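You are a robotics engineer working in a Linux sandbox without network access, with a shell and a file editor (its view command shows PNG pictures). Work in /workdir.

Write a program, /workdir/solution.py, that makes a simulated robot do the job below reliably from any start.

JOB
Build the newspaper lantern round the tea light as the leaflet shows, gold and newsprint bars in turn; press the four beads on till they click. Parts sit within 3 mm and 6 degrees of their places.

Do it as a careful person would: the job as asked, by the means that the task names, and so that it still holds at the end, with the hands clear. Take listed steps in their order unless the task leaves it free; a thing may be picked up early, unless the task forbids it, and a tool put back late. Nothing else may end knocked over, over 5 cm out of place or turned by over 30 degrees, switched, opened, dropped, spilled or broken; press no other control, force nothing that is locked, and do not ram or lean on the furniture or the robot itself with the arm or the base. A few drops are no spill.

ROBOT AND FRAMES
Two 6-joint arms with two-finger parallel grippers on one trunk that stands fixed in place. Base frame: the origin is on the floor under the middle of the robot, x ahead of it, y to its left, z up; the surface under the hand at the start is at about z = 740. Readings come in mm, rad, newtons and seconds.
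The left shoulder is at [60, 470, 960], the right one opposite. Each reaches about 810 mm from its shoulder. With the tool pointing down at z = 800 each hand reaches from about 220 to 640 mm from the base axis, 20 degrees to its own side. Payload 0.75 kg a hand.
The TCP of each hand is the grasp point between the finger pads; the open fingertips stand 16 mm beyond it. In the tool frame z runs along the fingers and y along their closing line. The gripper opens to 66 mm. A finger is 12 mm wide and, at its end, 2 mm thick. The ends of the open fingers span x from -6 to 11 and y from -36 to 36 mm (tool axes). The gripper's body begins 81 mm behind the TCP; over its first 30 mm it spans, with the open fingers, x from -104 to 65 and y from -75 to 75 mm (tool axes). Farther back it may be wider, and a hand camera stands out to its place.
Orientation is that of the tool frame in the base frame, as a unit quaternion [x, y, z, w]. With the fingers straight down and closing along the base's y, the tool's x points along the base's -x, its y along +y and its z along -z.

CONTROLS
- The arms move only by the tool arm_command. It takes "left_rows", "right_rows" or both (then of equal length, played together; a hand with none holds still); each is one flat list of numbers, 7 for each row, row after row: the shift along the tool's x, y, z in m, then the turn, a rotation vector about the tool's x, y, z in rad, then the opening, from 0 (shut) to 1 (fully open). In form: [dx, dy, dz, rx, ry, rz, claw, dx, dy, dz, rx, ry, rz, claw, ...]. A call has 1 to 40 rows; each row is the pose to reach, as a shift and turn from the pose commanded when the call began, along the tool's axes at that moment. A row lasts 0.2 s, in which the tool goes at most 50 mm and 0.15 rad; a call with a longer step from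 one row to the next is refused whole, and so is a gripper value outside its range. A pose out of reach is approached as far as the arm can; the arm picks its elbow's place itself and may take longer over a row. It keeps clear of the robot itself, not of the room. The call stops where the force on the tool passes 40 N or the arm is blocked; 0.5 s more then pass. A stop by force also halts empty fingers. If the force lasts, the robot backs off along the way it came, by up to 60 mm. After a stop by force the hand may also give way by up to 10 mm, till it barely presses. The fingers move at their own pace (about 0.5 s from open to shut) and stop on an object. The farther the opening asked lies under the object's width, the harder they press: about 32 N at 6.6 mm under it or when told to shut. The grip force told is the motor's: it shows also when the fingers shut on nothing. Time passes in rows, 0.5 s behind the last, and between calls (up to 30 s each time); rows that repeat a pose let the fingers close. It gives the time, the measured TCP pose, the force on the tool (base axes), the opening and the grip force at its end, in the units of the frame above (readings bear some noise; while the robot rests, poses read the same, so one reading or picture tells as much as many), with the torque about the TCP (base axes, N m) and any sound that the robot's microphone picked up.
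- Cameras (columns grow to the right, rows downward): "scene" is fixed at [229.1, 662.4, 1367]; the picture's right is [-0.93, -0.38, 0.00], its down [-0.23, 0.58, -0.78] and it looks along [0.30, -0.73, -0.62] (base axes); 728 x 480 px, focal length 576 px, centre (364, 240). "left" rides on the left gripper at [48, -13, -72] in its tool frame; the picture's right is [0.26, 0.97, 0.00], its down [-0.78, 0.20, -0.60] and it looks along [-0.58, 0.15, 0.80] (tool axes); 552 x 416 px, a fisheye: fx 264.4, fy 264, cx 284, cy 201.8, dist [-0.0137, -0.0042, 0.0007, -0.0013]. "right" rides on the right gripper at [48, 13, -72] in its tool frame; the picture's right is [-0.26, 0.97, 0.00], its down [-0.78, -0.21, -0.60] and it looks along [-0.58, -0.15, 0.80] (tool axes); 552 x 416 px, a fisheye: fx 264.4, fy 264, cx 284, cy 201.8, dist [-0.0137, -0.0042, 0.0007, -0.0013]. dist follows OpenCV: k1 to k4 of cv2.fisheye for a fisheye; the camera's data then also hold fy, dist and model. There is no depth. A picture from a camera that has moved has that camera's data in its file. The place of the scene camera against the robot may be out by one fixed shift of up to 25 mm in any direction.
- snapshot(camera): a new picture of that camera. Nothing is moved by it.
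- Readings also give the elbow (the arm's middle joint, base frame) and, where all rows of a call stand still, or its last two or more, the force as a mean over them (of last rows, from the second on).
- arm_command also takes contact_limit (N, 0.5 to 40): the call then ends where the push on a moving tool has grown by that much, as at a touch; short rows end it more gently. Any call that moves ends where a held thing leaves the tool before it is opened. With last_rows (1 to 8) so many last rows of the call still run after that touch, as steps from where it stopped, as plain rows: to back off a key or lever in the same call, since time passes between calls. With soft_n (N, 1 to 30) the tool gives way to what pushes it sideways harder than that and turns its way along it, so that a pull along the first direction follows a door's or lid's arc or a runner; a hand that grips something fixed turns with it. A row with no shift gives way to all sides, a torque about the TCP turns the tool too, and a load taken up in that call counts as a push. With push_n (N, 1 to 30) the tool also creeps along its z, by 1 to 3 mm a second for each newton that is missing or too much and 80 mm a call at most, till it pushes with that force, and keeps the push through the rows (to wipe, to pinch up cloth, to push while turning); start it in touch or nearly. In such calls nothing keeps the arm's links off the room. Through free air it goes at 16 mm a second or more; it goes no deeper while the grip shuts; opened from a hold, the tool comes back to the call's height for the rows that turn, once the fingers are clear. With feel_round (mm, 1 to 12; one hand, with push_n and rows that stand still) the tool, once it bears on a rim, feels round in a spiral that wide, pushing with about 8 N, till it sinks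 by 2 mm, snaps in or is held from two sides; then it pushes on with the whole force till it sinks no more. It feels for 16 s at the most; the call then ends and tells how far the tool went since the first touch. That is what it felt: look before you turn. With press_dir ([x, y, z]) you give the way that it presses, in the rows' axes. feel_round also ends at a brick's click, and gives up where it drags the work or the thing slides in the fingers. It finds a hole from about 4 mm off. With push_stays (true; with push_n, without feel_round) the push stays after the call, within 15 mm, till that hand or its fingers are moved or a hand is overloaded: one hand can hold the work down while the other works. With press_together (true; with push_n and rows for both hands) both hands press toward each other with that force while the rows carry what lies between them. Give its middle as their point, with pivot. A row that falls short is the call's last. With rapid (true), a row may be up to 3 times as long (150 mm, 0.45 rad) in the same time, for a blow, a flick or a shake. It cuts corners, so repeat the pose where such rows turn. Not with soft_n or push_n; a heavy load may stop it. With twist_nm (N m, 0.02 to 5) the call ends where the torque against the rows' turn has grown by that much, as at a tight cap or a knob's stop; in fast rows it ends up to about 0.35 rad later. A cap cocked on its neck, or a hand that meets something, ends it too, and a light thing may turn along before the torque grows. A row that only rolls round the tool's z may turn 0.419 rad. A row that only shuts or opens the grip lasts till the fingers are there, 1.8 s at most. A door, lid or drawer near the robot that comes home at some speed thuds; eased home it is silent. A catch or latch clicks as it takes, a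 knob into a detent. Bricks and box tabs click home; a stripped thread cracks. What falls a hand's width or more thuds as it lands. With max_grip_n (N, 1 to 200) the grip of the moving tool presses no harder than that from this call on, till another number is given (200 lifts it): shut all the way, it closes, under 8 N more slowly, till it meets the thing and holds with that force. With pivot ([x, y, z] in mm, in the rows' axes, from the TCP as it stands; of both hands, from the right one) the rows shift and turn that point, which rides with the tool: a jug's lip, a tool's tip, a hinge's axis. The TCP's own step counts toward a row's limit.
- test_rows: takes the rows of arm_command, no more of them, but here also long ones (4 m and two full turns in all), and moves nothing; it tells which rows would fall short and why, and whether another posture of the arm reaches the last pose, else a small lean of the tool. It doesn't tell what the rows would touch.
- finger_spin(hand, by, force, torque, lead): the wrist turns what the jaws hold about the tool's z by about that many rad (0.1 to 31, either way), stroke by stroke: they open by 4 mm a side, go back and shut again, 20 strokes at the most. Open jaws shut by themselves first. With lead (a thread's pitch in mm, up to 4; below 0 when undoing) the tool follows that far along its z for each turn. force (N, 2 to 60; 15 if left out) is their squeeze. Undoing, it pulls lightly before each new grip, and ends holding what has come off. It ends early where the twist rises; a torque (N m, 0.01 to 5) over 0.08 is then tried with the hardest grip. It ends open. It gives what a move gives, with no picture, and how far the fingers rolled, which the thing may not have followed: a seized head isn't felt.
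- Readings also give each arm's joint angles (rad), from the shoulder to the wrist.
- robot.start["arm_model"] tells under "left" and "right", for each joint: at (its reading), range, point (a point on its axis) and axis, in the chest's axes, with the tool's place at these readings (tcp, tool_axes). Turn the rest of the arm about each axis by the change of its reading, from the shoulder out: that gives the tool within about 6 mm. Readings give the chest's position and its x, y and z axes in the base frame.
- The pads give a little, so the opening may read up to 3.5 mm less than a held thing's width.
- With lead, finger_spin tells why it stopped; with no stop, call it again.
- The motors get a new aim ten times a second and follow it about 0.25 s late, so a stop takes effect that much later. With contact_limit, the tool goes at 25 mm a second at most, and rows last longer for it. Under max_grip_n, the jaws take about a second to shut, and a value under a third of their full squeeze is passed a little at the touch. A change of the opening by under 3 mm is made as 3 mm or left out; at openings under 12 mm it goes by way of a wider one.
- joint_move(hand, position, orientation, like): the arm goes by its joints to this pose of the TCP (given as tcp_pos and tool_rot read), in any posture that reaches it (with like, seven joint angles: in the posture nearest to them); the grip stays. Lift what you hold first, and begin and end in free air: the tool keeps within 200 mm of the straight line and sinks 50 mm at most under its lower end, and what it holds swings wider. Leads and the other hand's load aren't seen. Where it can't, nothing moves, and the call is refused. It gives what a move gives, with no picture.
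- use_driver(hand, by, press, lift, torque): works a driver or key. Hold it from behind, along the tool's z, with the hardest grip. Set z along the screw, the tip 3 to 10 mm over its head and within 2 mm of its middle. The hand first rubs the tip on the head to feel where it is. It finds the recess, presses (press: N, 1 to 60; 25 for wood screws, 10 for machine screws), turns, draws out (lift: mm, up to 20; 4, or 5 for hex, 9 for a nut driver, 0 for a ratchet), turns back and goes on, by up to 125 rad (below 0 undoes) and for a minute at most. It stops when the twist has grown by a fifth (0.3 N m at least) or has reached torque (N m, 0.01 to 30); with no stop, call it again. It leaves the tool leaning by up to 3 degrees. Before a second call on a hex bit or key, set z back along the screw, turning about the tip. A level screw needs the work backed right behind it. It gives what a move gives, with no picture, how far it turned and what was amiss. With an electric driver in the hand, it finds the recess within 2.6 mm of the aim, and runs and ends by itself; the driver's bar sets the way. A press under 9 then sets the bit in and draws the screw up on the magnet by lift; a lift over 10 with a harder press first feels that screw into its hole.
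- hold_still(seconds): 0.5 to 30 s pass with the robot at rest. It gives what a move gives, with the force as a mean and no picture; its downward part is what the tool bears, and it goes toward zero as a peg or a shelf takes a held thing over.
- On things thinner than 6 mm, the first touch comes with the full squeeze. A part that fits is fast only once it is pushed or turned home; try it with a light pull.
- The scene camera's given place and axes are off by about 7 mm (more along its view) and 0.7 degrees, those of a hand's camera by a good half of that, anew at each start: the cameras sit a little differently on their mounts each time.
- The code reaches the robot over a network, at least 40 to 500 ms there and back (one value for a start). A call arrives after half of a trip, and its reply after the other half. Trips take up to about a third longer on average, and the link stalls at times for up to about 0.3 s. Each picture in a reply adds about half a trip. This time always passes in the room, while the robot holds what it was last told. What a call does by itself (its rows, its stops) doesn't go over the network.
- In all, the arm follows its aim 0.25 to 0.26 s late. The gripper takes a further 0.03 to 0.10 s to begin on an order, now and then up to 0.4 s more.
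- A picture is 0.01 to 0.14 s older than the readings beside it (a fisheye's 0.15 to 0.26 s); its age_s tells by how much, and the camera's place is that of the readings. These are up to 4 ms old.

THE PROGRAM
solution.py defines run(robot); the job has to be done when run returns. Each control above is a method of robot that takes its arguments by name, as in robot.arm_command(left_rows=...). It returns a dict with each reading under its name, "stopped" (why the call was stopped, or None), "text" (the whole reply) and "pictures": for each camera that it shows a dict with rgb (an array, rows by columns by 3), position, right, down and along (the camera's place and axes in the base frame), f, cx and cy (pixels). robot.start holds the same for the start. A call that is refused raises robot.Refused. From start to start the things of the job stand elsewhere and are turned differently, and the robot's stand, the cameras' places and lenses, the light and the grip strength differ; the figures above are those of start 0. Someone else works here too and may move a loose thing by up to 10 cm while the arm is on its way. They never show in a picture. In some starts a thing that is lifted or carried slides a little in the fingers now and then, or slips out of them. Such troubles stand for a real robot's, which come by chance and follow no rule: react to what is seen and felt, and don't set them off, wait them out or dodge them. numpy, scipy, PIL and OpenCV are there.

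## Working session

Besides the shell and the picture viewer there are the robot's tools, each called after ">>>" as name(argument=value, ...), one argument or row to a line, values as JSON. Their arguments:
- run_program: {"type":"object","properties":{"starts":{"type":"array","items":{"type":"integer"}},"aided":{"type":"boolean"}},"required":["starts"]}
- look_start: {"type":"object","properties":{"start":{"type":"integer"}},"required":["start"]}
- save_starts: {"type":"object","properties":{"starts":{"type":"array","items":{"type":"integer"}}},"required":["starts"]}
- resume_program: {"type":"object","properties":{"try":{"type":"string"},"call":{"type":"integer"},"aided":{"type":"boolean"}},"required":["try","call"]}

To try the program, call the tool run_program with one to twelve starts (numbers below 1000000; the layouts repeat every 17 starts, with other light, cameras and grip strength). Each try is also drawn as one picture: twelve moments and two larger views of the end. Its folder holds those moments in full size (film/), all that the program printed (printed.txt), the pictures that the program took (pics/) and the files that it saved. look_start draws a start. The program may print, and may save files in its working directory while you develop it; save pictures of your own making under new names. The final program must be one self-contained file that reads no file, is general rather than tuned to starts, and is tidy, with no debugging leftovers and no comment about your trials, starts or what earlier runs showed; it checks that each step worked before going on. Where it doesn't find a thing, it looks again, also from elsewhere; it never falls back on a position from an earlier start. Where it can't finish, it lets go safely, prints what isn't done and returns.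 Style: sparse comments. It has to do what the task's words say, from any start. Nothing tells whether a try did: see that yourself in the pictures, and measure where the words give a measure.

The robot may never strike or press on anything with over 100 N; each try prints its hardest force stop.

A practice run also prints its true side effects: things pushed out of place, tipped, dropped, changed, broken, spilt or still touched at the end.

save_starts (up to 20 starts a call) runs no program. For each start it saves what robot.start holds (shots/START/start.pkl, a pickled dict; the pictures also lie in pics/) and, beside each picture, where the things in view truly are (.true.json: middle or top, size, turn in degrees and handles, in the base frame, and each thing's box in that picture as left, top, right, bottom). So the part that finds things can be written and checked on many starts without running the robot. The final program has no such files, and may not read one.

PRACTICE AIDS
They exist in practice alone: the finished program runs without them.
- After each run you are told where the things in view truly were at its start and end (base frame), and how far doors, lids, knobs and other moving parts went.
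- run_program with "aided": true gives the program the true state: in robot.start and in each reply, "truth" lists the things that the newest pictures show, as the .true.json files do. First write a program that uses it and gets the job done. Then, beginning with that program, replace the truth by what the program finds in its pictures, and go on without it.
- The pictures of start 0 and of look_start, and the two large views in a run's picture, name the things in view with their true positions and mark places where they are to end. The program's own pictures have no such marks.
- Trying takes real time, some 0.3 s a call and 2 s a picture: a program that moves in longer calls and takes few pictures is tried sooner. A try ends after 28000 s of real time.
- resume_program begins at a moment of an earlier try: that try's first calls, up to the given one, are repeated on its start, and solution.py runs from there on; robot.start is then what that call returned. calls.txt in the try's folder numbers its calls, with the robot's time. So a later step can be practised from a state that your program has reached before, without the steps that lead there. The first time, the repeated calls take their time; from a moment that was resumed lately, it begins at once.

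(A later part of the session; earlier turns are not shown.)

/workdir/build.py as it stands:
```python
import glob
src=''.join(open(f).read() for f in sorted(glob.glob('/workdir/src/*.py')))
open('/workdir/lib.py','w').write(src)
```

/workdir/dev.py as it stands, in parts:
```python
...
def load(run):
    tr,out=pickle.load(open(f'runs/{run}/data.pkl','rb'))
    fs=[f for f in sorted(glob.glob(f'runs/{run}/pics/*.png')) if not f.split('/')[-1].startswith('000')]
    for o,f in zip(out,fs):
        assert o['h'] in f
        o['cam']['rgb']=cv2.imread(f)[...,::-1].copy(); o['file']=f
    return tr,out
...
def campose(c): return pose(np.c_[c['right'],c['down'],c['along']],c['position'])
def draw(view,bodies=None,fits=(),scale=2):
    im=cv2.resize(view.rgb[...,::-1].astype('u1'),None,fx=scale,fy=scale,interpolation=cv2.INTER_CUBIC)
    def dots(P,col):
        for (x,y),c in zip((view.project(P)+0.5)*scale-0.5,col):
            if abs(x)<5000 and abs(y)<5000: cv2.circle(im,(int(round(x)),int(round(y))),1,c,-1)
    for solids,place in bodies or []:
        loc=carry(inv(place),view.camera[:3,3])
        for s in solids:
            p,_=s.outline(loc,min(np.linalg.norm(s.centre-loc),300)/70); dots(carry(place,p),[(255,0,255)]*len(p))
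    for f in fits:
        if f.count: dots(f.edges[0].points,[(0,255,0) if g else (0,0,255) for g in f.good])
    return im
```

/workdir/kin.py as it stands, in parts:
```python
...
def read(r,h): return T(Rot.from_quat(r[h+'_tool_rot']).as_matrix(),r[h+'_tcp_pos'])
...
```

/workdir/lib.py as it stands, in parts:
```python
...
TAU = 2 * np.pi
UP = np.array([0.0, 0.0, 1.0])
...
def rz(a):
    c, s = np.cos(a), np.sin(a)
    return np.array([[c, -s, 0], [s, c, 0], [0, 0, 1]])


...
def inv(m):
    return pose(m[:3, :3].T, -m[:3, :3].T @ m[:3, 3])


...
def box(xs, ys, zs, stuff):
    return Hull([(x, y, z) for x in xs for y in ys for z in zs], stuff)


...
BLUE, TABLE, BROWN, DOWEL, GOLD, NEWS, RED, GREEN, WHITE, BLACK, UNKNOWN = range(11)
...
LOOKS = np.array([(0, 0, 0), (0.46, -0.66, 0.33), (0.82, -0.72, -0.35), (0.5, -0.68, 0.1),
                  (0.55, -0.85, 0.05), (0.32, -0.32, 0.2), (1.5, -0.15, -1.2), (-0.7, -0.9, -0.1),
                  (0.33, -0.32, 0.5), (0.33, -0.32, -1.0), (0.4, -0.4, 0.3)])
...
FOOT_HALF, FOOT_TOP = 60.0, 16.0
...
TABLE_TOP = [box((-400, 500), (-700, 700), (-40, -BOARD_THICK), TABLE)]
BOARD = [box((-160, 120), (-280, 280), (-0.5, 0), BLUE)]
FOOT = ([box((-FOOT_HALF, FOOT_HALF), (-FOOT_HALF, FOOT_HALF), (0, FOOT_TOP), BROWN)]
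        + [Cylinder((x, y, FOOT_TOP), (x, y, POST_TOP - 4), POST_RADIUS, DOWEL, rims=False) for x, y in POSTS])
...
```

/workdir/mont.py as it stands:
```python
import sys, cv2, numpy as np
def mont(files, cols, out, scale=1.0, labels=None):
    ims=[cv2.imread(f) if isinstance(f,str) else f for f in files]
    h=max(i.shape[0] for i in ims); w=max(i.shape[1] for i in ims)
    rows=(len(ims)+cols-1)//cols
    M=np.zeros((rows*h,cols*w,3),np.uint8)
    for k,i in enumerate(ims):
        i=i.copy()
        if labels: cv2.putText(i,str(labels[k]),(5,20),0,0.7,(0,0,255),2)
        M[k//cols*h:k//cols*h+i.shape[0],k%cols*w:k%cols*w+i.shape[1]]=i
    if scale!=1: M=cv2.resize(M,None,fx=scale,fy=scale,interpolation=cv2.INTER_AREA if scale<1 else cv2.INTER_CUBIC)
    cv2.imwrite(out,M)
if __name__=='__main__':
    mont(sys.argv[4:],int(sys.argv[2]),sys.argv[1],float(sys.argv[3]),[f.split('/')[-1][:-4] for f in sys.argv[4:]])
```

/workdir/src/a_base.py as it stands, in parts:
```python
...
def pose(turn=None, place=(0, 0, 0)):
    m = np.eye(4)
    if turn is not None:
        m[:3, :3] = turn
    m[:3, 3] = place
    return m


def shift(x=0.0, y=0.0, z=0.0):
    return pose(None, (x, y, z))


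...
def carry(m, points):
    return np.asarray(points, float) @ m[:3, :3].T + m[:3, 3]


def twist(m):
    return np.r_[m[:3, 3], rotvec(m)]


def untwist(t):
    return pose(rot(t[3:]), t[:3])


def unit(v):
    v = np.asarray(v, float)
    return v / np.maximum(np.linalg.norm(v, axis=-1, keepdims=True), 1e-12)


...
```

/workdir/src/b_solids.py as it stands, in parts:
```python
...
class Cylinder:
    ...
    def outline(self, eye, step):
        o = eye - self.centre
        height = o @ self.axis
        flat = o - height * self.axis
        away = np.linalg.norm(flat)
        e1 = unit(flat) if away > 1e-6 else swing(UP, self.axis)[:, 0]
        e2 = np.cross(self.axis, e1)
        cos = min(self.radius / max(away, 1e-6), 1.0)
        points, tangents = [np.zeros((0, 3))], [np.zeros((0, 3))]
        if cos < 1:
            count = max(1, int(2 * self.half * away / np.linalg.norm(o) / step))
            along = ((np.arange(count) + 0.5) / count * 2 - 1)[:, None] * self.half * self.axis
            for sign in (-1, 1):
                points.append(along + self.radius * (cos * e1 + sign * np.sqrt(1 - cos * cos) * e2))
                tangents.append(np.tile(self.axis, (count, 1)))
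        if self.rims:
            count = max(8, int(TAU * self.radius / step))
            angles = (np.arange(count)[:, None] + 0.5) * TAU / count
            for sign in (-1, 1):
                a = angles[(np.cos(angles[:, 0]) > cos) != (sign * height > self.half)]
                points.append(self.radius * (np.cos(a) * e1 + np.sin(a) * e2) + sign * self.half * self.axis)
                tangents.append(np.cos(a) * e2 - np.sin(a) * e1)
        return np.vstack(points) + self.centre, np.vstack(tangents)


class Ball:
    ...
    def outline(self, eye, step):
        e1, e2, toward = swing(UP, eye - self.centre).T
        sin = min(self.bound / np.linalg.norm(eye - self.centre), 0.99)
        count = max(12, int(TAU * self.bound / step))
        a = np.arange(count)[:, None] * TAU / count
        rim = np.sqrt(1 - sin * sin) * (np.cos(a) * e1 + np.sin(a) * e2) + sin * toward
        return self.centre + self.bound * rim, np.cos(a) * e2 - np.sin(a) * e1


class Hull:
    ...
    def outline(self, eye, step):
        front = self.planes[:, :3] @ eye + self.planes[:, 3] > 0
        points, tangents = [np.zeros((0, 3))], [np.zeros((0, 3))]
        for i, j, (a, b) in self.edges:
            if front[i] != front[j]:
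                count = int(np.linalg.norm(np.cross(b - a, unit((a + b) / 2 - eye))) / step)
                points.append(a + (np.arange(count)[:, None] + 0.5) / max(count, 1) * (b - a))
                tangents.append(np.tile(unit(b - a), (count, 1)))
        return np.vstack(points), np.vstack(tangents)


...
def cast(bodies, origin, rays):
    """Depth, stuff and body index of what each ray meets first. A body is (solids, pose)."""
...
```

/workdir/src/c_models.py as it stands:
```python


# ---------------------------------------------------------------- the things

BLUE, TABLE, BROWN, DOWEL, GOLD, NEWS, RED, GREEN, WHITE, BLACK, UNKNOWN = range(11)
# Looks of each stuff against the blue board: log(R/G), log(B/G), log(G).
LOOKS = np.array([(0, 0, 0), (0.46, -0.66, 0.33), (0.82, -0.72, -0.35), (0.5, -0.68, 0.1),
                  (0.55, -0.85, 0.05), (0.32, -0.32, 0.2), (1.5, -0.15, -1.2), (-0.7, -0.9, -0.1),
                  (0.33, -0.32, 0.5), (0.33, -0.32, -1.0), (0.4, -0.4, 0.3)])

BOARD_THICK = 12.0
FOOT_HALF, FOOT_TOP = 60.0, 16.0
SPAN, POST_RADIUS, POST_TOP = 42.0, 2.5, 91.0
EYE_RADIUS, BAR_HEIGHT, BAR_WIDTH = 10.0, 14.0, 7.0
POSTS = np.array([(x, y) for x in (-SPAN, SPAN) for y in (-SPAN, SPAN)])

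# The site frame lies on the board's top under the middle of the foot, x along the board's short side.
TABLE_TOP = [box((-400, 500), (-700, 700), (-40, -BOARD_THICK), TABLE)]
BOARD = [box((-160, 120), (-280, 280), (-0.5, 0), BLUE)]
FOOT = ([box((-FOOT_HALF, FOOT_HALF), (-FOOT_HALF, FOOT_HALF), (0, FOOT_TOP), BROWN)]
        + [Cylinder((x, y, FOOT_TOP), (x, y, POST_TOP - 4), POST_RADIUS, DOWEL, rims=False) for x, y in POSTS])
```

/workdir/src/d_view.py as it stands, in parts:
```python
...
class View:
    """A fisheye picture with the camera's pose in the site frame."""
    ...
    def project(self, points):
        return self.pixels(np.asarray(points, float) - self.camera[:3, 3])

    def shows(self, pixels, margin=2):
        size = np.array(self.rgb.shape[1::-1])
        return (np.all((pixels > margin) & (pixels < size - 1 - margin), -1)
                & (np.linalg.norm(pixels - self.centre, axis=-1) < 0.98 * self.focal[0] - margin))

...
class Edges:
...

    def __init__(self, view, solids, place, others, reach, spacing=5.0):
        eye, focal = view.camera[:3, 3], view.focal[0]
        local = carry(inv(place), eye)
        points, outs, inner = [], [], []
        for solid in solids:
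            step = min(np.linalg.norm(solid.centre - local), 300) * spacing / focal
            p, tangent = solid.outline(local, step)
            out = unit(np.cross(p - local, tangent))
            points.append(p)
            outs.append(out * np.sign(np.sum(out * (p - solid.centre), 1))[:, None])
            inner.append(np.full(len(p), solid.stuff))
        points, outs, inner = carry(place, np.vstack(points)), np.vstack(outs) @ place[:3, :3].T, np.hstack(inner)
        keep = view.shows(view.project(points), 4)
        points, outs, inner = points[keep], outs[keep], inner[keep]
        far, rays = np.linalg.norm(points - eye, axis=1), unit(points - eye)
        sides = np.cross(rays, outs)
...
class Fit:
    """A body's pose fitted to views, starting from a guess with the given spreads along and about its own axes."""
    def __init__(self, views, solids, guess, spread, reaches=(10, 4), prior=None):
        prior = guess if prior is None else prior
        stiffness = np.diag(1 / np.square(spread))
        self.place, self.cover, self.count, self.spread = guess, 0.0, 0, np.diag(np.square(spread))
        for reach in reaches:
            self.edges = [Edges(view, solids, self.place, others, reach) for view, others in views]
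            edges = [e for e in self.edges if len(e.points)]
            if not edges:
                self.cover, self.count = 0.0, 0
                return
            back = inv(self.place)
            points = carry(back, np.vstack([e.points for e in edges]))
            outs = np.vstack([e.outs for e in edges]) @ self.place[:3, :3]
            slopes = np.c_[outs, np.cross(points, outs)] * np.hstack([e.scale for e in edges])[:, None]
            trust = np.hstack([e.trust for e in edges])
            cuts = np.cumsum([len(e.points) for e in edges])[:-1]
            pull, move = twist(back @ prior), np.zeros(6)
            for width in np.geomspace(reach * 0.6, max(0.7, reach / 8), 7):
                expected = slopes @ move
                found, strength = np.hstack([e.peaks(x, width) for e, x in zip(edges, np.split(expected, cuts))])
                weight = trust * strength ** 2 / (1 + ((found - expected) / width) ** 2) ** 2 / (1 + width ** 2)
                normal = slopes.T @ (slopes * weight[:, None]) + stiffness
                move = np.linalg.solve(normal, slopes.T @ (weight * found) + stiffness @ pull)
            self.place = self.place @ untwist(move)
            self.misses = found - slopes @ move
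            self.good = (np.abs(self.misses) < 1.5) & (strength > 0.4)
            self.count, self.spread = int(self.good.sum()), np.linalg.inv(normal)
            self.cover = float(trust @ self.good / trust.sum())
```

View /workdir/v/a.png

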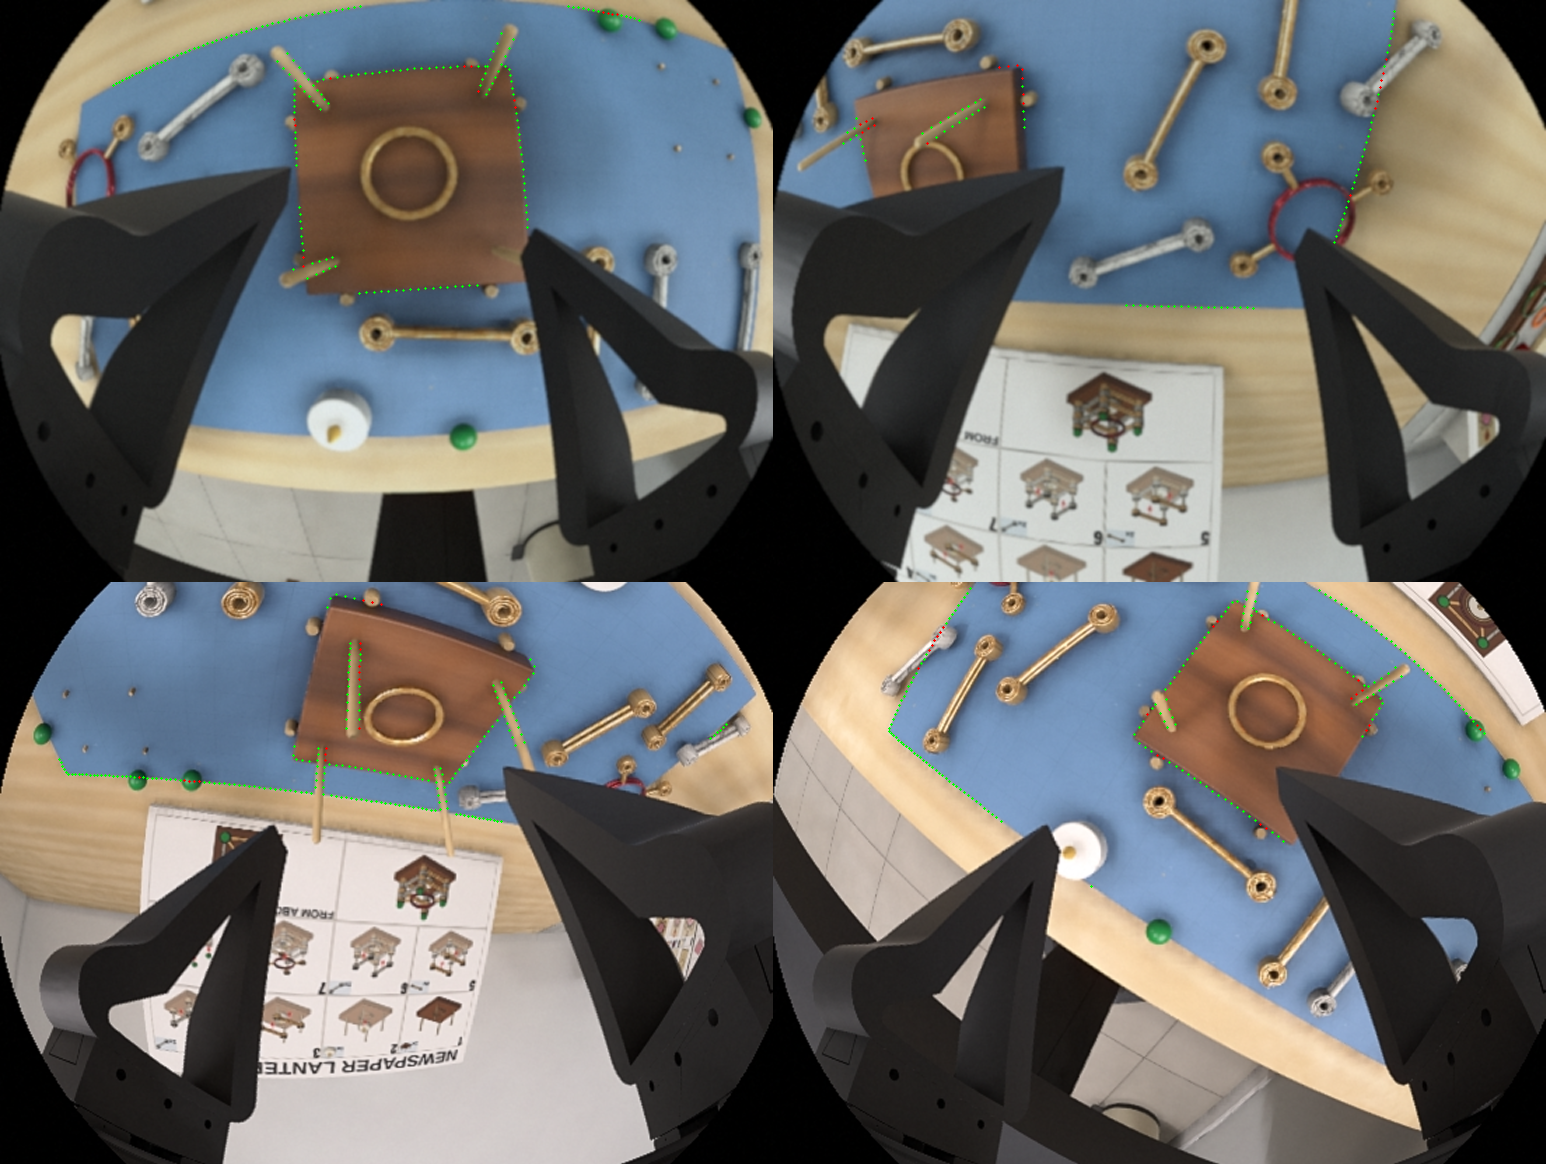

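```bash
cd /workdir; python3 - <<'E'
import re
s=open('src/b_solids.py').read()
old=s[s.index("                count = int(np.linalg.norm(np.cross(b - a"):s.index("                tangents.append(np.tile(unit(b - a)")]
new='''                share = np.linspace(0, 1, 33)
                rays = unit(a + share[:, None] * (b - a) - eye)
                swept = np.r_[0, np.cumsum(np.linalg.norm(np.diff(rays, axis=0), axis=1))]
                count = int(swept[-1] / step)
                share = np.interp((np.arange(count) + 0.5) / max(count, 1) * swept[-1], swept, share)
                points.append(a + share[:, None] * (b - a))
'''
s=s.replace(old,new)
s=s.replace("count = max(1, int(2 * self.half * away / np.linalg.norm(o) / step))","count = max(1, int(2 * self.half * away / (o @ o) / step))")
s=s.replace("count = max(8, int(TAU * self.radius / step))","count = max(8, int(TAU * self.radius / np.linalg.norm(o) / step))")
s=s.replace("count = max(12, int(TAU * self.bound / step))","count = max(12, int(TAU * sin / step))")
open('src/b_solids.py','w').write(s)
s=open('src/d_view.py').read()
s=s.replace("""            step = min(np.linalg.norm(solid.centre - local), 300) * spacing / focal
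            p, tangent = solid.outline(local, step)
""","""            p, tangent = solid.outline(local, spacing / focal)
""").replace("spacing=5.0","spacing=4.0")
s=s.replace("""            self.good = (np""","""            self.slopes, self.weight = slopes, weight
            self.good = (np""")
open('src/d_view.py','w').write(s)
s=open('dev.py').read().replace("min(np.linalg.norm(s.centre-loc),300)/70","1/70")
open('dev.py','w').write(s)
E
python3 build.py
cat > t2.py <<'E'
from dev import *
def fingers(w): return [Hull([(x,s*(w/2+y),z) for z,xs,ys in [(20,(-10,10),(-3,5)),(-50,(-33,33),(-3,26))] for x in xs for y in ys],BLACK) for s in (-1,1)]
names='half top span rpost bxlo bxhi by bshift biasfoot biaspost biasboard f k1'.split()
for run in ['007_start0','007_start14','007_start11']:
  tr,D=load(run)
  F=np.array([t['centre'] for t in tr if t['name']=='lantern foot'][0]); S=shift(F[0],F[1],752)
  N=np.zeros((len(names),)*2); b=np.zeros(len(names)); rms=[]
  for o in D:
    if o['tag']!='pose': continue
    v=View(o['cam'],inv(S)@campose(o['cam'])); tool=inv(S)@o['M']
    f=Fit([(v,[(fingers(o['w']),tool),(TABLE_TOP,pose())])],BOARD+FOOT,pose(),[20,20,20,.1,.1,.1],reaches=(40,20,8,4,4))
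    if f.cover<0.75 or f.count<100: continue
    e=f.edges[0]; P=carry(inv(f.place),e.points); O=e.outs@f.place[:3,:3]; sc=e.scale
    ft,po,bo=e.inner==BROWN,e.inner==DOWEL,e.inner==BLUE
    so=np.sign(P)*O*sc[:,None]
    ray=unit(e.points-v.camera[:3,3]); ax=v.camera[:3,2]; th=np.arccos(ray@ax); rad=-(e.outs@ax)/np.sin(th)
    A=np.c_[ft*((abs(P[:,0])>59)*so[:,0]+(abs(P[:,1])>59)*so[:,1]),ft*(P[:,2]>FOOT_TOP-1)*so[:,2],po*(so[:,0]+so[:,1]),po*sc,bo*(P[:,0]<-159)*so[:,0],bo*(P[:,0]>119)*so[:,0],bo*(abs(P[:,1])>279)*so[:,1],bo*(abs(P[:,1])>279)*O[:,1]*sc,ft,po,bo,rad*th*2.64,rad*th**3*2.64]
    J=f.slopes; w=f.weight*f.good
    Hj=np.linalg.inv(J.T@(J*w[:,None])+1e-6*np.eye(6)); A2=A-J@Hj@(J.T@(A*w[:,None]))
    N+=A2.T@(A2*w[:,None]); b+=A2.T@(w*f.misses); rms.append(np.sqrt((f.misses[f.good]**2).mean()))
  for fix in (['span'],['span','f','k1','by']):
    R=np.diag([1e6 if n in fix else 1e-3 for n in names]); x=np.linalg.solve(N+R,b)
    print(run,len(rms),round(np.mean(rms),2),' '.join(f'{n}={v:.2f}' for n,v in zip(names,x)))
E
python3 t2.py
```

```text
007_start0 27 0.35 half=-0.03 top=1.66 span=0.00 rpost=0.08 bxlo=-0.52 bxhi=-0.59 by=-0.41 bshift=0.19 biasfoot=-0.33 biaspost=-0.13 biasboard=0.19 f=0.21 k1=-0.14
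007_start0 27 0.35 half=-0.00 top=1.72 span=0.00 rpost=0.08 bxlo=-0.23 bxhi=-0.39 by=-0.00 bshift=0.17 biasfoot=-0.33 biaspost=-0.13 biasboard=0.12 f=0.00 k1=-0.00
007_start14 23 0.34 half=-0.11 top=1.31 span=0.00 rpost=0.21 bxlo=-0.22 bxhi=0.17 by=-0.39 bshift=0.47 biasfoot=-0.34 biaspost=-0.30 biasboard=-0.64 f=0.21 k1=-0.07
007_start14 23 0.34 half=-0.13 top=1.43 span=0.00 rpost=0.21 bxlo=-0.05 bxhi=0.29 by=-0.00 bshift=0.44 biasfoot=-0.29 biaspost=-0.30 biasboard=-0.59 f=0.00 k1=-0.00
007_start11 26 0.37 half=-0.10 top=1.31 span=0.00 rpost=0.05 bxlo=-0.13 bxhi=0.19 by=0.12 bshift=0.12 biasfoot=-0.23 biaspost=-0.08 biasboard=-0.41 f=0.18 k1=-0.06
007_start11 26 0.37 half=-0.19 top=1.32 span=-0.00 rpost=0.05 bxlo=-0.26 bxhi=0.05 by=0.00 bshift=0.14 biasfoot=-0.13 biaspost=-0.08 biasboard=-0.26 f=0.00 k1=-0.00
```

```bash
cd /workdir; sed -i 's/FOOT_HALF, FOOT_TOP = 60.0, 16.0/FOOT_HALF, FOOT_TOP = 60.0, 18.0/' src/c_models.py; python3 build.py; python3 t2.py | cut -c1-150 | awk 'NR%2==0'
cat >> dev.py <<'E'
def fingers0(w): return [Hull([(x,s*(w/2+y),z) for z,xs,ys in [(20,(-10,10),(-3,5)),(-50,(-33,33),(-3,26))] for x in xs for y in ys],BLACK) for s in (-1,1)]
def located(run):
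    tr,D=load(run); F=np.array([t['centre'] for t in tr if t['name']=='lantern foot'][0]); S=shift(F[0],F[1],752)
    for o in D:
        v=View(o['cam'],inv(S)@campose(o['cam'])); tool=inv(S)@o['M']
        f=Fit([(v,[(fingers0(o['w']),tool),(TABLE_TOP,pose())])],BOARD+FOOT,pose(),[20,20,20,.1,.1,.1],reaches=(40,20,8,4,4))
        v.camera=inv(f.place)@v.camera; o['v']=v; o['fit']=f; o['tool']=inv(f.place)@tool; o['S']=S
    return tr,D,S
def rect(v,o,ex,ey,xs,ys):
    u,w=np.meshgrid(xs,ys); P=np.array(o,float)+u[...,None]*np.array(ex)+w[...,None]*np.array(ey)
    return cv2.remap(v.rgb,v.project(P).astype('f4'),None,cv2.INTER_CUBIC).clip(0,255).astype('u1')[...,::-1].copy()
def grid(im,xs,ys,d):
    for x in np.arange(np.ceil(xs.min()/d)*d,xs.max(),d):
        for y in np.arange(np.ceil(ys.min()/d)*d,ys.max(),d):
            cv2.circle(im,(int(np.argmin(abs(xs-x))),int(np.argmin(abs(ys-y)))),1,(0,0,255) if abs(x*y)>1e-6 else (255,0,0),-1)
    return im
E
cat > t3.py <<'E'
from dev import *
tr,D,S=located('007_start0'); c=[]
for o in D:
    if o['fit'].cover<0.75 or o['h']=='left': continue
    v=o['v']; e=v.camera[:3,3]
    for x,y in POSTS:
        p=np.array([x,y,91.]); d=p-e
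        if v.shows(v.project(p),10) and cast([(fingers0(o['w']),o['tool'])],e,unit(d)[None])[2][0]<0: c.append((np.linalg.norm(d)**2/np.hypot(*d[:2]),id(o),o,p,d))
c.sort(key=lambda t:t[0]); ims=[]; xs=np.arange(-8,8,.08); ys=np.arange(6,-16,-.08)
for _,_,o,p,d in c[:7]: ims.append(grid(rect(o['v'],p,unit(np.cross(d,UP)),UP,xs,ys),xs,ys,2))
mont(ims,7,'v/a.png')
def best(p,n=1):
    c=[]
    for o in D:
        v=o['v']; e=v.camera[:3,3]; d=p-e
        if o['fit'].cover>0.75 and v.shows(v.project(p),50) and (cast([(fingers0(o['w']),o['tool'])],e,unit(d+np.array([[45,45,0],[-45,45,0],[45,-45,0],[-45,-45,0],[0,0,0]])))[2]<0).all(): c.append((np.linalg.norm(d)**3/d[2]**2,id(o),o))
    return sorted(c)[0][2]['v']
xs=np.arange(-70,70,.2); ims=[]
p=np.array([0,0,20.]); ims.append(grid(rect(best(p),p,[1,0,0],[0,1,0],xs,xs),xs,xs,10))
t=[t for t in tr if 'crown' in t['name']][0]; p=np.array(t['centre'])-S[:3,3]+[0,0,2]; R=rz(np.radians(t['yaw'])); ims.append(grid(rect(best(p),p,R[:,0],R[:,1],xs,xs),xs,xs,10))
mont(ims,2,'v/b.png')
cv2.imwrite('v/a.png',np.vstack([cv2.imread('v/a.png'),cv2.imread('v/b.png')]))
E
python3 t3.py
```

```text
007_start0 27 0.32 half=-0.07 top=0.33 span=0.00 rpost=0.05 bxlo=-0.21 bxhi=-0.18 by=-0.00 bshift=0.14 biasfoot=-0.27 biaspost=-0.08 biasboard=0.11 f=
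007_start14 21 0.31 half=-0.09 top=-0.19 span=0.00 rpost=0.19 bxlo=-0.01 bxhi=0.39 by=-0.00 bshift=0.52 biasfoot=-0.29 biaspost=-0.29 biasboard=-0.59 
007_start11 26 0.33 half=-0.11 top=-0.30 span=0.00 rpost=0.06 bxlo=-0.24 bxhi=0.05 by=-0.00 bshift=0.25 biasfoot=-0.13 biaspost=-0.09 biasboard=-0.23 
```

View /workdir/v/a.png

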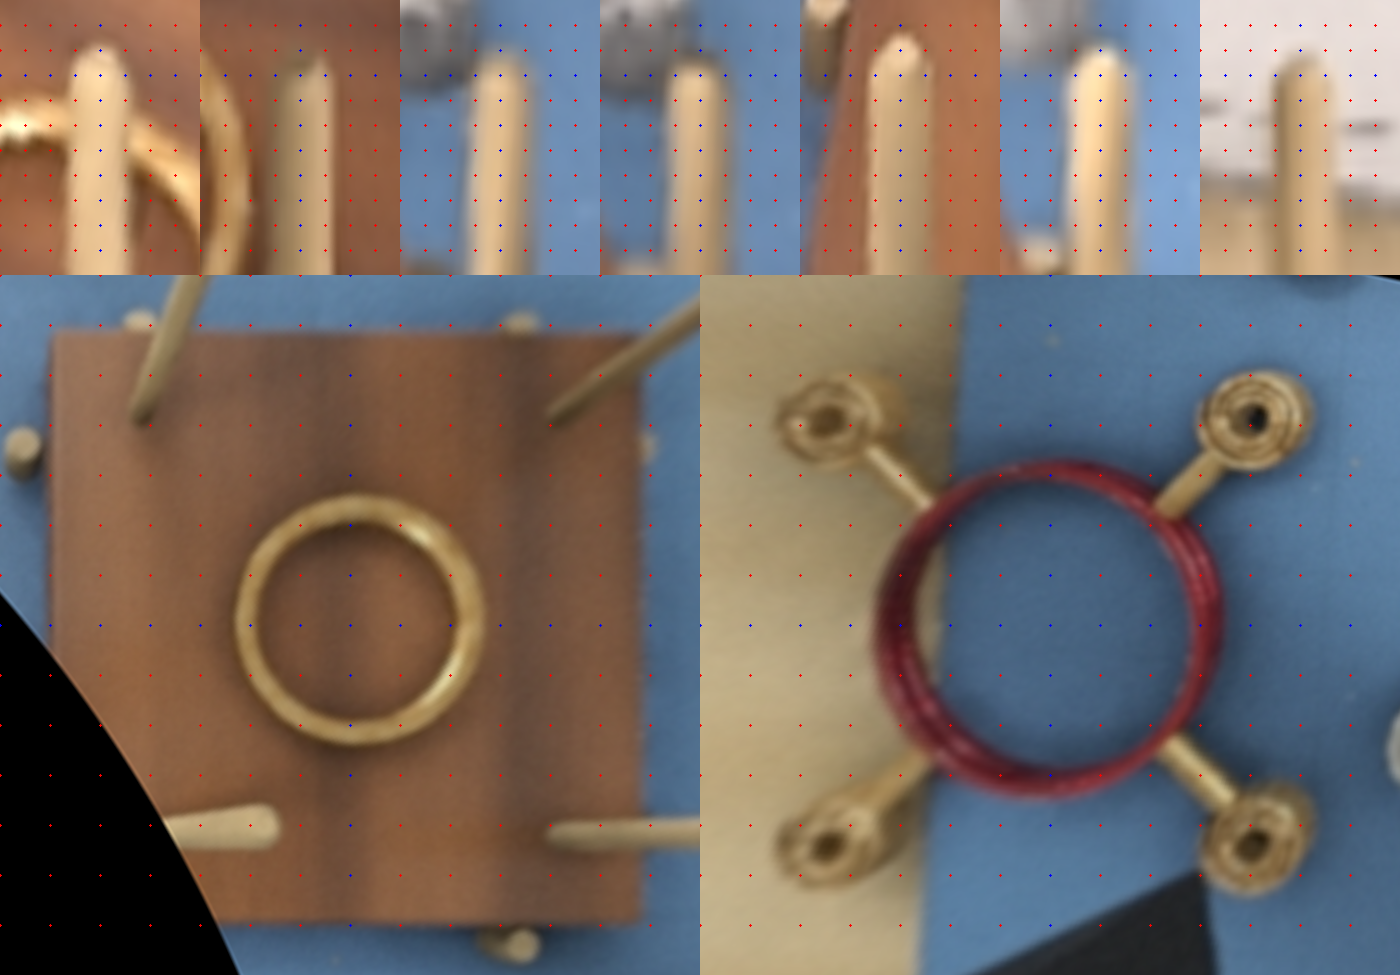

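```bash
cd /workdir; cat > t4.py <<'E'
from dev import *
import json,pickle
from scipy.spatial.transform import Rotation as Rot
# vertices: tip(back,front)x(inner,outer), base(back,front)x(inner,outer)
V=np.array([(-5,0,16),(5,0,16),(-5,1.5,16),(5,1.5,16),(-19,3,-30),(20,3,-30),(-19,15,-30),(20,15,-30)],float)
def mk(V,w): return [Hull(V*[1,s,1]+[0,s*w/2,0],BLACK) for s in (-1,1)]
def rest(w): return [box((-30,34),(s*(w/2),s*(w/2+26)),(-80,-28),WHITE) for s in (-1,1)]
groups=[]
for run in ['007_start0','007_start14','007_start11']:
    tr,D=load(run)
    for h in ('left','right'):
        groups.append((run,h,[(View(o['cam'],inv(o['M'])@campose(o['cam'])),o['w']) for o in D if o['tag']=='open' and o['h']==h]))
for i in range(1,17):
    s=pickle.load(open(f'shots/{i}/start.pkl','rb'))
    for h in ('left','right'):
        M=pose(Rot.from_quat(s[h+'_tool_rot']).as_matrix(),s[h+'_tcp_pos']); p=s['pictures'][h]
        groups.append((i,h,[(View(p,inv(M)@campose(p)),s[h+'_width'])]))
for g in groups[:2]+groups[-2:]: print(g[2][0][0].camera.round(4)[:3].tolist())
LOOKS[UNKNOWN]=LOOKS[BLACK]+[0,0,1.3]
P={k:pose() for k in range(len(groups))}
sp=np.array([2.5]*3+[.005]*3)
for it in range(9):
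    N=np.zeros((25,25)); b=np.zeros(25); reach=[25,15,8,5,4,4,4,4,4][it]; rm=[]
    for k,(run,h,vs) in enumerate(groups):
        f=Fit([(v,[(rest(w),P[k])],mk(V,w)) for v,w in vs][:0],[],pose(),sp,reaches=()) 
        Js,As,ws,ms=[],[],[],[]
        for v,w in vs:
            f=Fit([(v,[(rest(w),P[k])])],mk(V,w),P[k],sp*2,reaches=(reach,))
            if not f.count: continue
            e=f.edges[0]; X=carry(inv(P[k]),e.points); O=e.outs@P[k][:3,:3]; s=np.sign(X[:,1])
            found=f.misses+f.slopes@twist(inv(P[k])@f.place)
            X[:,1]=X[:,1]*s-w/2; O[:,1]*=s; A=np.zeros((len(X),25)); A[:,24]=1
            for n in range(len(X)):
                d,i,j,t=min((np.linalg.norm(np.cross(X[n]-V[i],unit(V[j]-V[i]))),i,j,(X[n]-V[i])@(V[j]-V[i])/np.sum((V[j]-V[i])**2)) for i in range(8) for j in range(i))
                A[n,3*i:3*i+3]=(1-t)*O[n]*e.scale[n]; A[n,3*j:3*j+3]=t*O[n]*e.scale[n]
            Js.append(f.slopes); As.append(A); ws.append(f.weight*(X[:,2]>-26)); ms.append(found); rm.append(np.sqrt(np.mean(f.misses[f.good]**2)))
        J,A,w,m=np.vstack(Js),np.vstack(As),np.hstack(ws),np.hstack(ms)
        J=np.vstack([J,np.diag(1/sp)]); A=np.vstack([A,np.zeros((6,25))]); w=np.r_[w,np.ones(6)]; m=np.r_[m,twist(inv(P[k]))/sp]
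        H=np.linalg.solve(J.T@(J*w[:,None]),(J*w[:,None]).T); A2=A-J@H@A; m2=m-J@H@m
        N+=A2.T@(A2*w[:,None]); b+=A2.T@(w*m2); groups[k]=(run,h,vs); P[k,'n']=(H@m,H@A)
    R=np.r_[np.tile([.3,.3,1e6],8),1.]; R[[1,4]]=1e6; R[[6,18]]=1e3
    x=np.linalg.solve(N+np.diag(R),b); V+=x[:24].reshape(8,3); V[2,0]=V[0,0]; V[6,0]=V[4,0]; V[2,1]=V[3,1]=max(V[3,1],.5); V[6,1]=V[7,1]
    for k in range(len(groups)): P[k]=P[k]@untwist(P[k,'n'][0]-P[k,'n'][1]@x)
    print(it,np.mean(rm).round(2),x[24].round(2),V[:,:2].round(2).tolist())
tw=np.array([twist(P[k]) for k in range(len(groups))]); tw[:,3:]*=57.3; print(tw[:6]); print(tw.mean(0),tw.std(0))
ims=[]
for v,w in groups[1][2][::2]+groups[2][2][1::2]:
    k=1 if len(ims)<2 else 2
    f=Fit([(v,[(rest(w),P[k])])],mk(V,w),P[k],np.full(6,1e-5),reaches=(4,)); ims.append(draw(v,fits=[f],scale=2)[180:600,200:900])
mont(ims,2,'v/a.png')
E
python3 t4.py
```

```text
[[0.2538, -0.776, -0.5775, 48.5455], [0.9673, 0.2031, 0.1522, -13.1854], [-0.0008, -0.5973, 0.8021, -71.6542]]
[[-0.258, -0.7746, -0.5774, 49.1757], [0.9662, -0.2074, -0.1534, 12.8703], [-0.0011, -0.5975, 0.8019, -72.7475]]
[[0.2577, -0.7759, -0.5758, 48.1939], [0.9663, 0.2074, 0.1528, -12.3643], [0.0009, -0.5959, 0.8031, -71.6967]]
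[[-0.2559, -0.775, -0.5777, 47.9542], [0.9668, -0.204, -0.1543, 13.2686], [0.0017, -0.598, 0.8015, -72.5544]]
0 0.6 -1.26 [[-1.86, 0.0], [5.41, -0.0], [-1.86, 3.23], [8.98, 3.23], [-17.93, 4.39], [20.0, 3.0], [-17.93, 15.83], [20.4, 15.83]]
1 0.36 0.0 [[-0.56, 0.0], [6.34, 0.0], [-0.56, 3.41], [8.77, 3.41], [-16.57, 4.3], [20.0, 3.0], [-16.57, 17.14], [19.69, 17.14]]
2 0.18 0.14 [[-0.4, 0.0], [7.42, 0.0], [-0.4, 2.88], [9.0, 2.88], [-16.64, 4.4], [20.0, 3.0], [-16.64, 18.74], [19.34, 18.74]]
3 0.18 0.24 [[-0.31, -0.0], [8.18, 0.0], [-0.31, 2.41], [9.12, 2.41], [-16.52, 4.36], [20.0, 3.0], [-16.52, 19.8], [19.08, 19.8]]
4 0.22 0.23 [[-0.32, -0.0], [9.33, 0.0], [-0.32, 2.27], [9.15, 2.27], [-16.64, 4.43], [20.0, 3.0], [-16.64, 20.65], [18.85, 20.65]]
5 0.19 0.25 [[-0.28, -0.0], [9.51, 0.0], [-0.28, 2.14], [9.21, 2.14], [-16.49, 4.36], [20.0, 3.0], [-16.49, 21.03], [18.79, 21.03]]
6 0.19 0.22 [[-0.29, -0.0], [9.58, 0.0], [-0.29, 2.16], [9.22, 2.16], [-16.59, 4.42], [20.0, 3.0], [-16.59, 21.36], [18.73, 21.36]]
7 0.18 0.24 [[-0.28, -0.0], [9.58, 0.0], [-0.28, 2.06], [9.25, 2.06], [-16.48, 4.36], [20.0, 3.0], [-16.48, 21.47], [18.7, 21.47]]
8 0.19 0.21 [[-0.29, -0.0], [9.59, 0.0], [-0.29, 2.13], [9.24, 2.13], [-16.6, 4.43], [20.0, 3.0], [-16.6, 21.62], [18.66, 21.62]]
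[[ 5.1   1.65 -1.68  0.17  0.05  0.22]
 [-1.09 -2.35  0.86 -0.01  0.02 -0.17]
 [ 4.48 -2.99  0.16  0.01  0.11  0.22]
 [ 1.   -3.05  2.66  0.14  0.05  0.23]
 [ 0.32  0.1   1.48  0.13 -0.16 -0.25]
 [ 0.42  1.7  -3.23  0.04 -0.01  0.1 ]]
[-0.01 -0.43 -0.86  0.05  0.   -0.01] [3.42 1.95 3.62 0.09 0.05 0.14]
```

View /workdir/v/a.png

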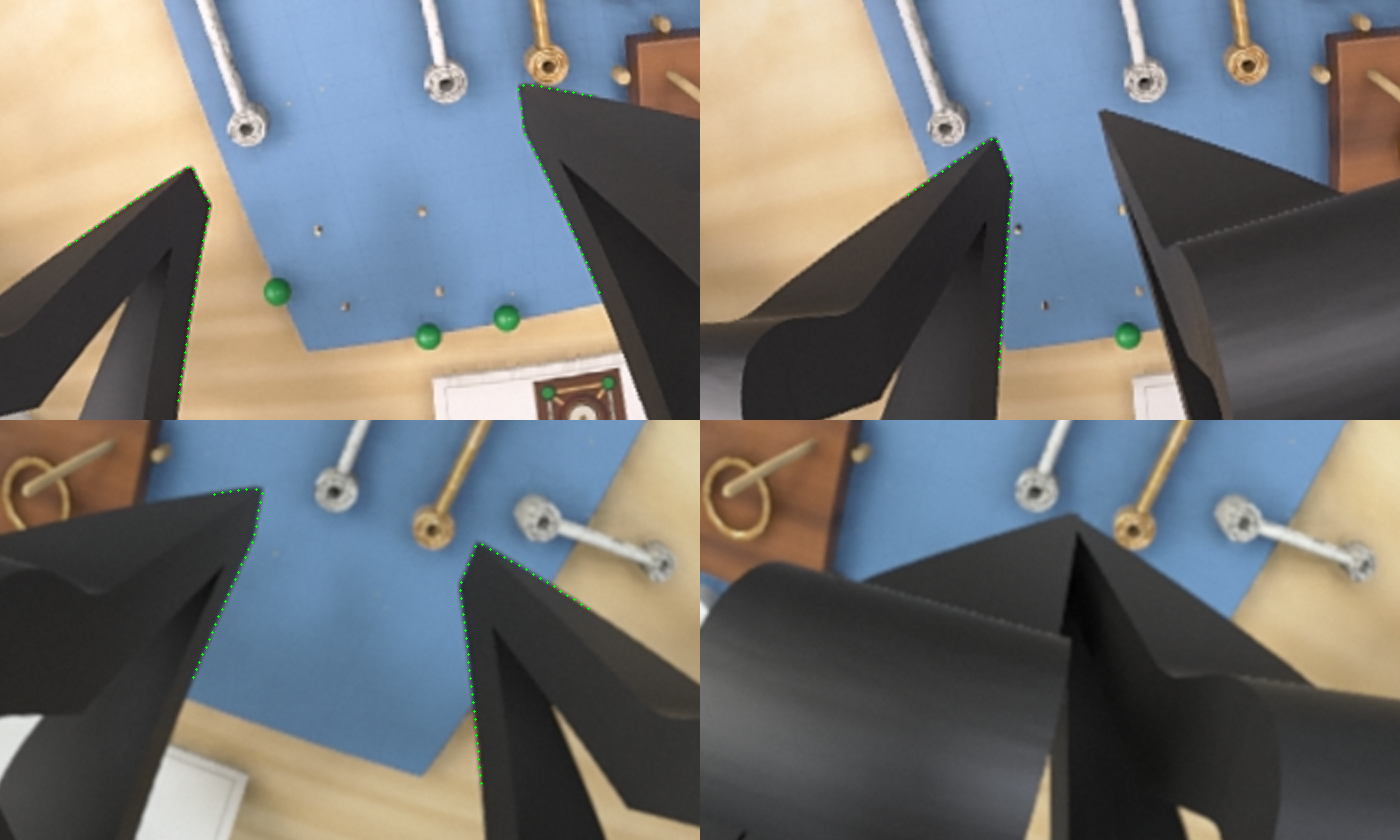

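```bash
cd /workdir; python3 - <<'E'
s=open('t4.py').read()
s=s.replace("def rest(w): return [box((-30,34),(s*(w/2),s*(w/2+26)),(-80,-28),WHITE) for s in (-1,1)]","def rest(w): return [Hull([(x,s*(w/2+y),z) for z,xs,ys in [(-30.5,(-17,18),(4.5,18)),(-46,(-22,29),(5,23)),(-56,(-24,31),(5,23)),(-62,(-20,25),(5,23))] for x in xs for y in ys],WHITE) for s in (-1,1)]")
s=s.replace("V=np.array([(-5,0,16),(5,0,16),(-5,1.5,16),(5,1.5,16),(-19,3,-30),(20,3,-30),(-19,15,-30),(20,15,-30)],float)","V=np.array([(-.3,0,16),(9.5,0,16),(-.3,2,16),(9.5,2,16),(-16.6,4.4,-30),(19.5,4.4,-30),(-16.6,18,-30),(19.5,18,-30)],float)")
s=s.replace("V[6,1]=V[7,1]\n","V[6,1]=V[7,1]; V[5]=V[7,0],V[4,1],-30\n").replace("    print(it,","    if it>6: print(it,").replace("for g in groups[:2]+groups[-2:]: print","#")
open('t4.py','w').write(s)
E
python3 t4.py
```

```text
7 0.18 0.0 [[-0.44, -0.0], [9.16, 0.0], [-0.44, 0.61], [9.7, 0.61], [-16.43, 4.3], [19.09, 4.3], [-16.43, 20.12], [19.09, 20.12]]
8 0.18 0.0 [[-0.44, -0.0], [9.16, 0.0], [-0.44, 0.61], [9.7, 0.61], [-16.43, 4.3], [19.09, 4.3], [-16.43, 20.12], [19.09, 20.12]]
[[ 5.11  1.6  -1.4  -0.02 -0.03  0.25]
 [-1.07 -2.31  1.12  0.21 -0.08 -0.2 ]
 [ 4.47 -2.97  0.01  0.04  0.37  0.32]
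 [ 1.   -2.89  2.83  0.61  0.07  0.4 ]
 [ 0.29  0.16  1.88  0.12 -0.31 -0.14]
 [ 0.44  1.79 -3.3   0.29  0.04  0.25]]
[ 0.   -0.42 -0.63  0.08  0.   -0.01] [3.4  1.94 3.7  0.15 0.11 0.22]
```

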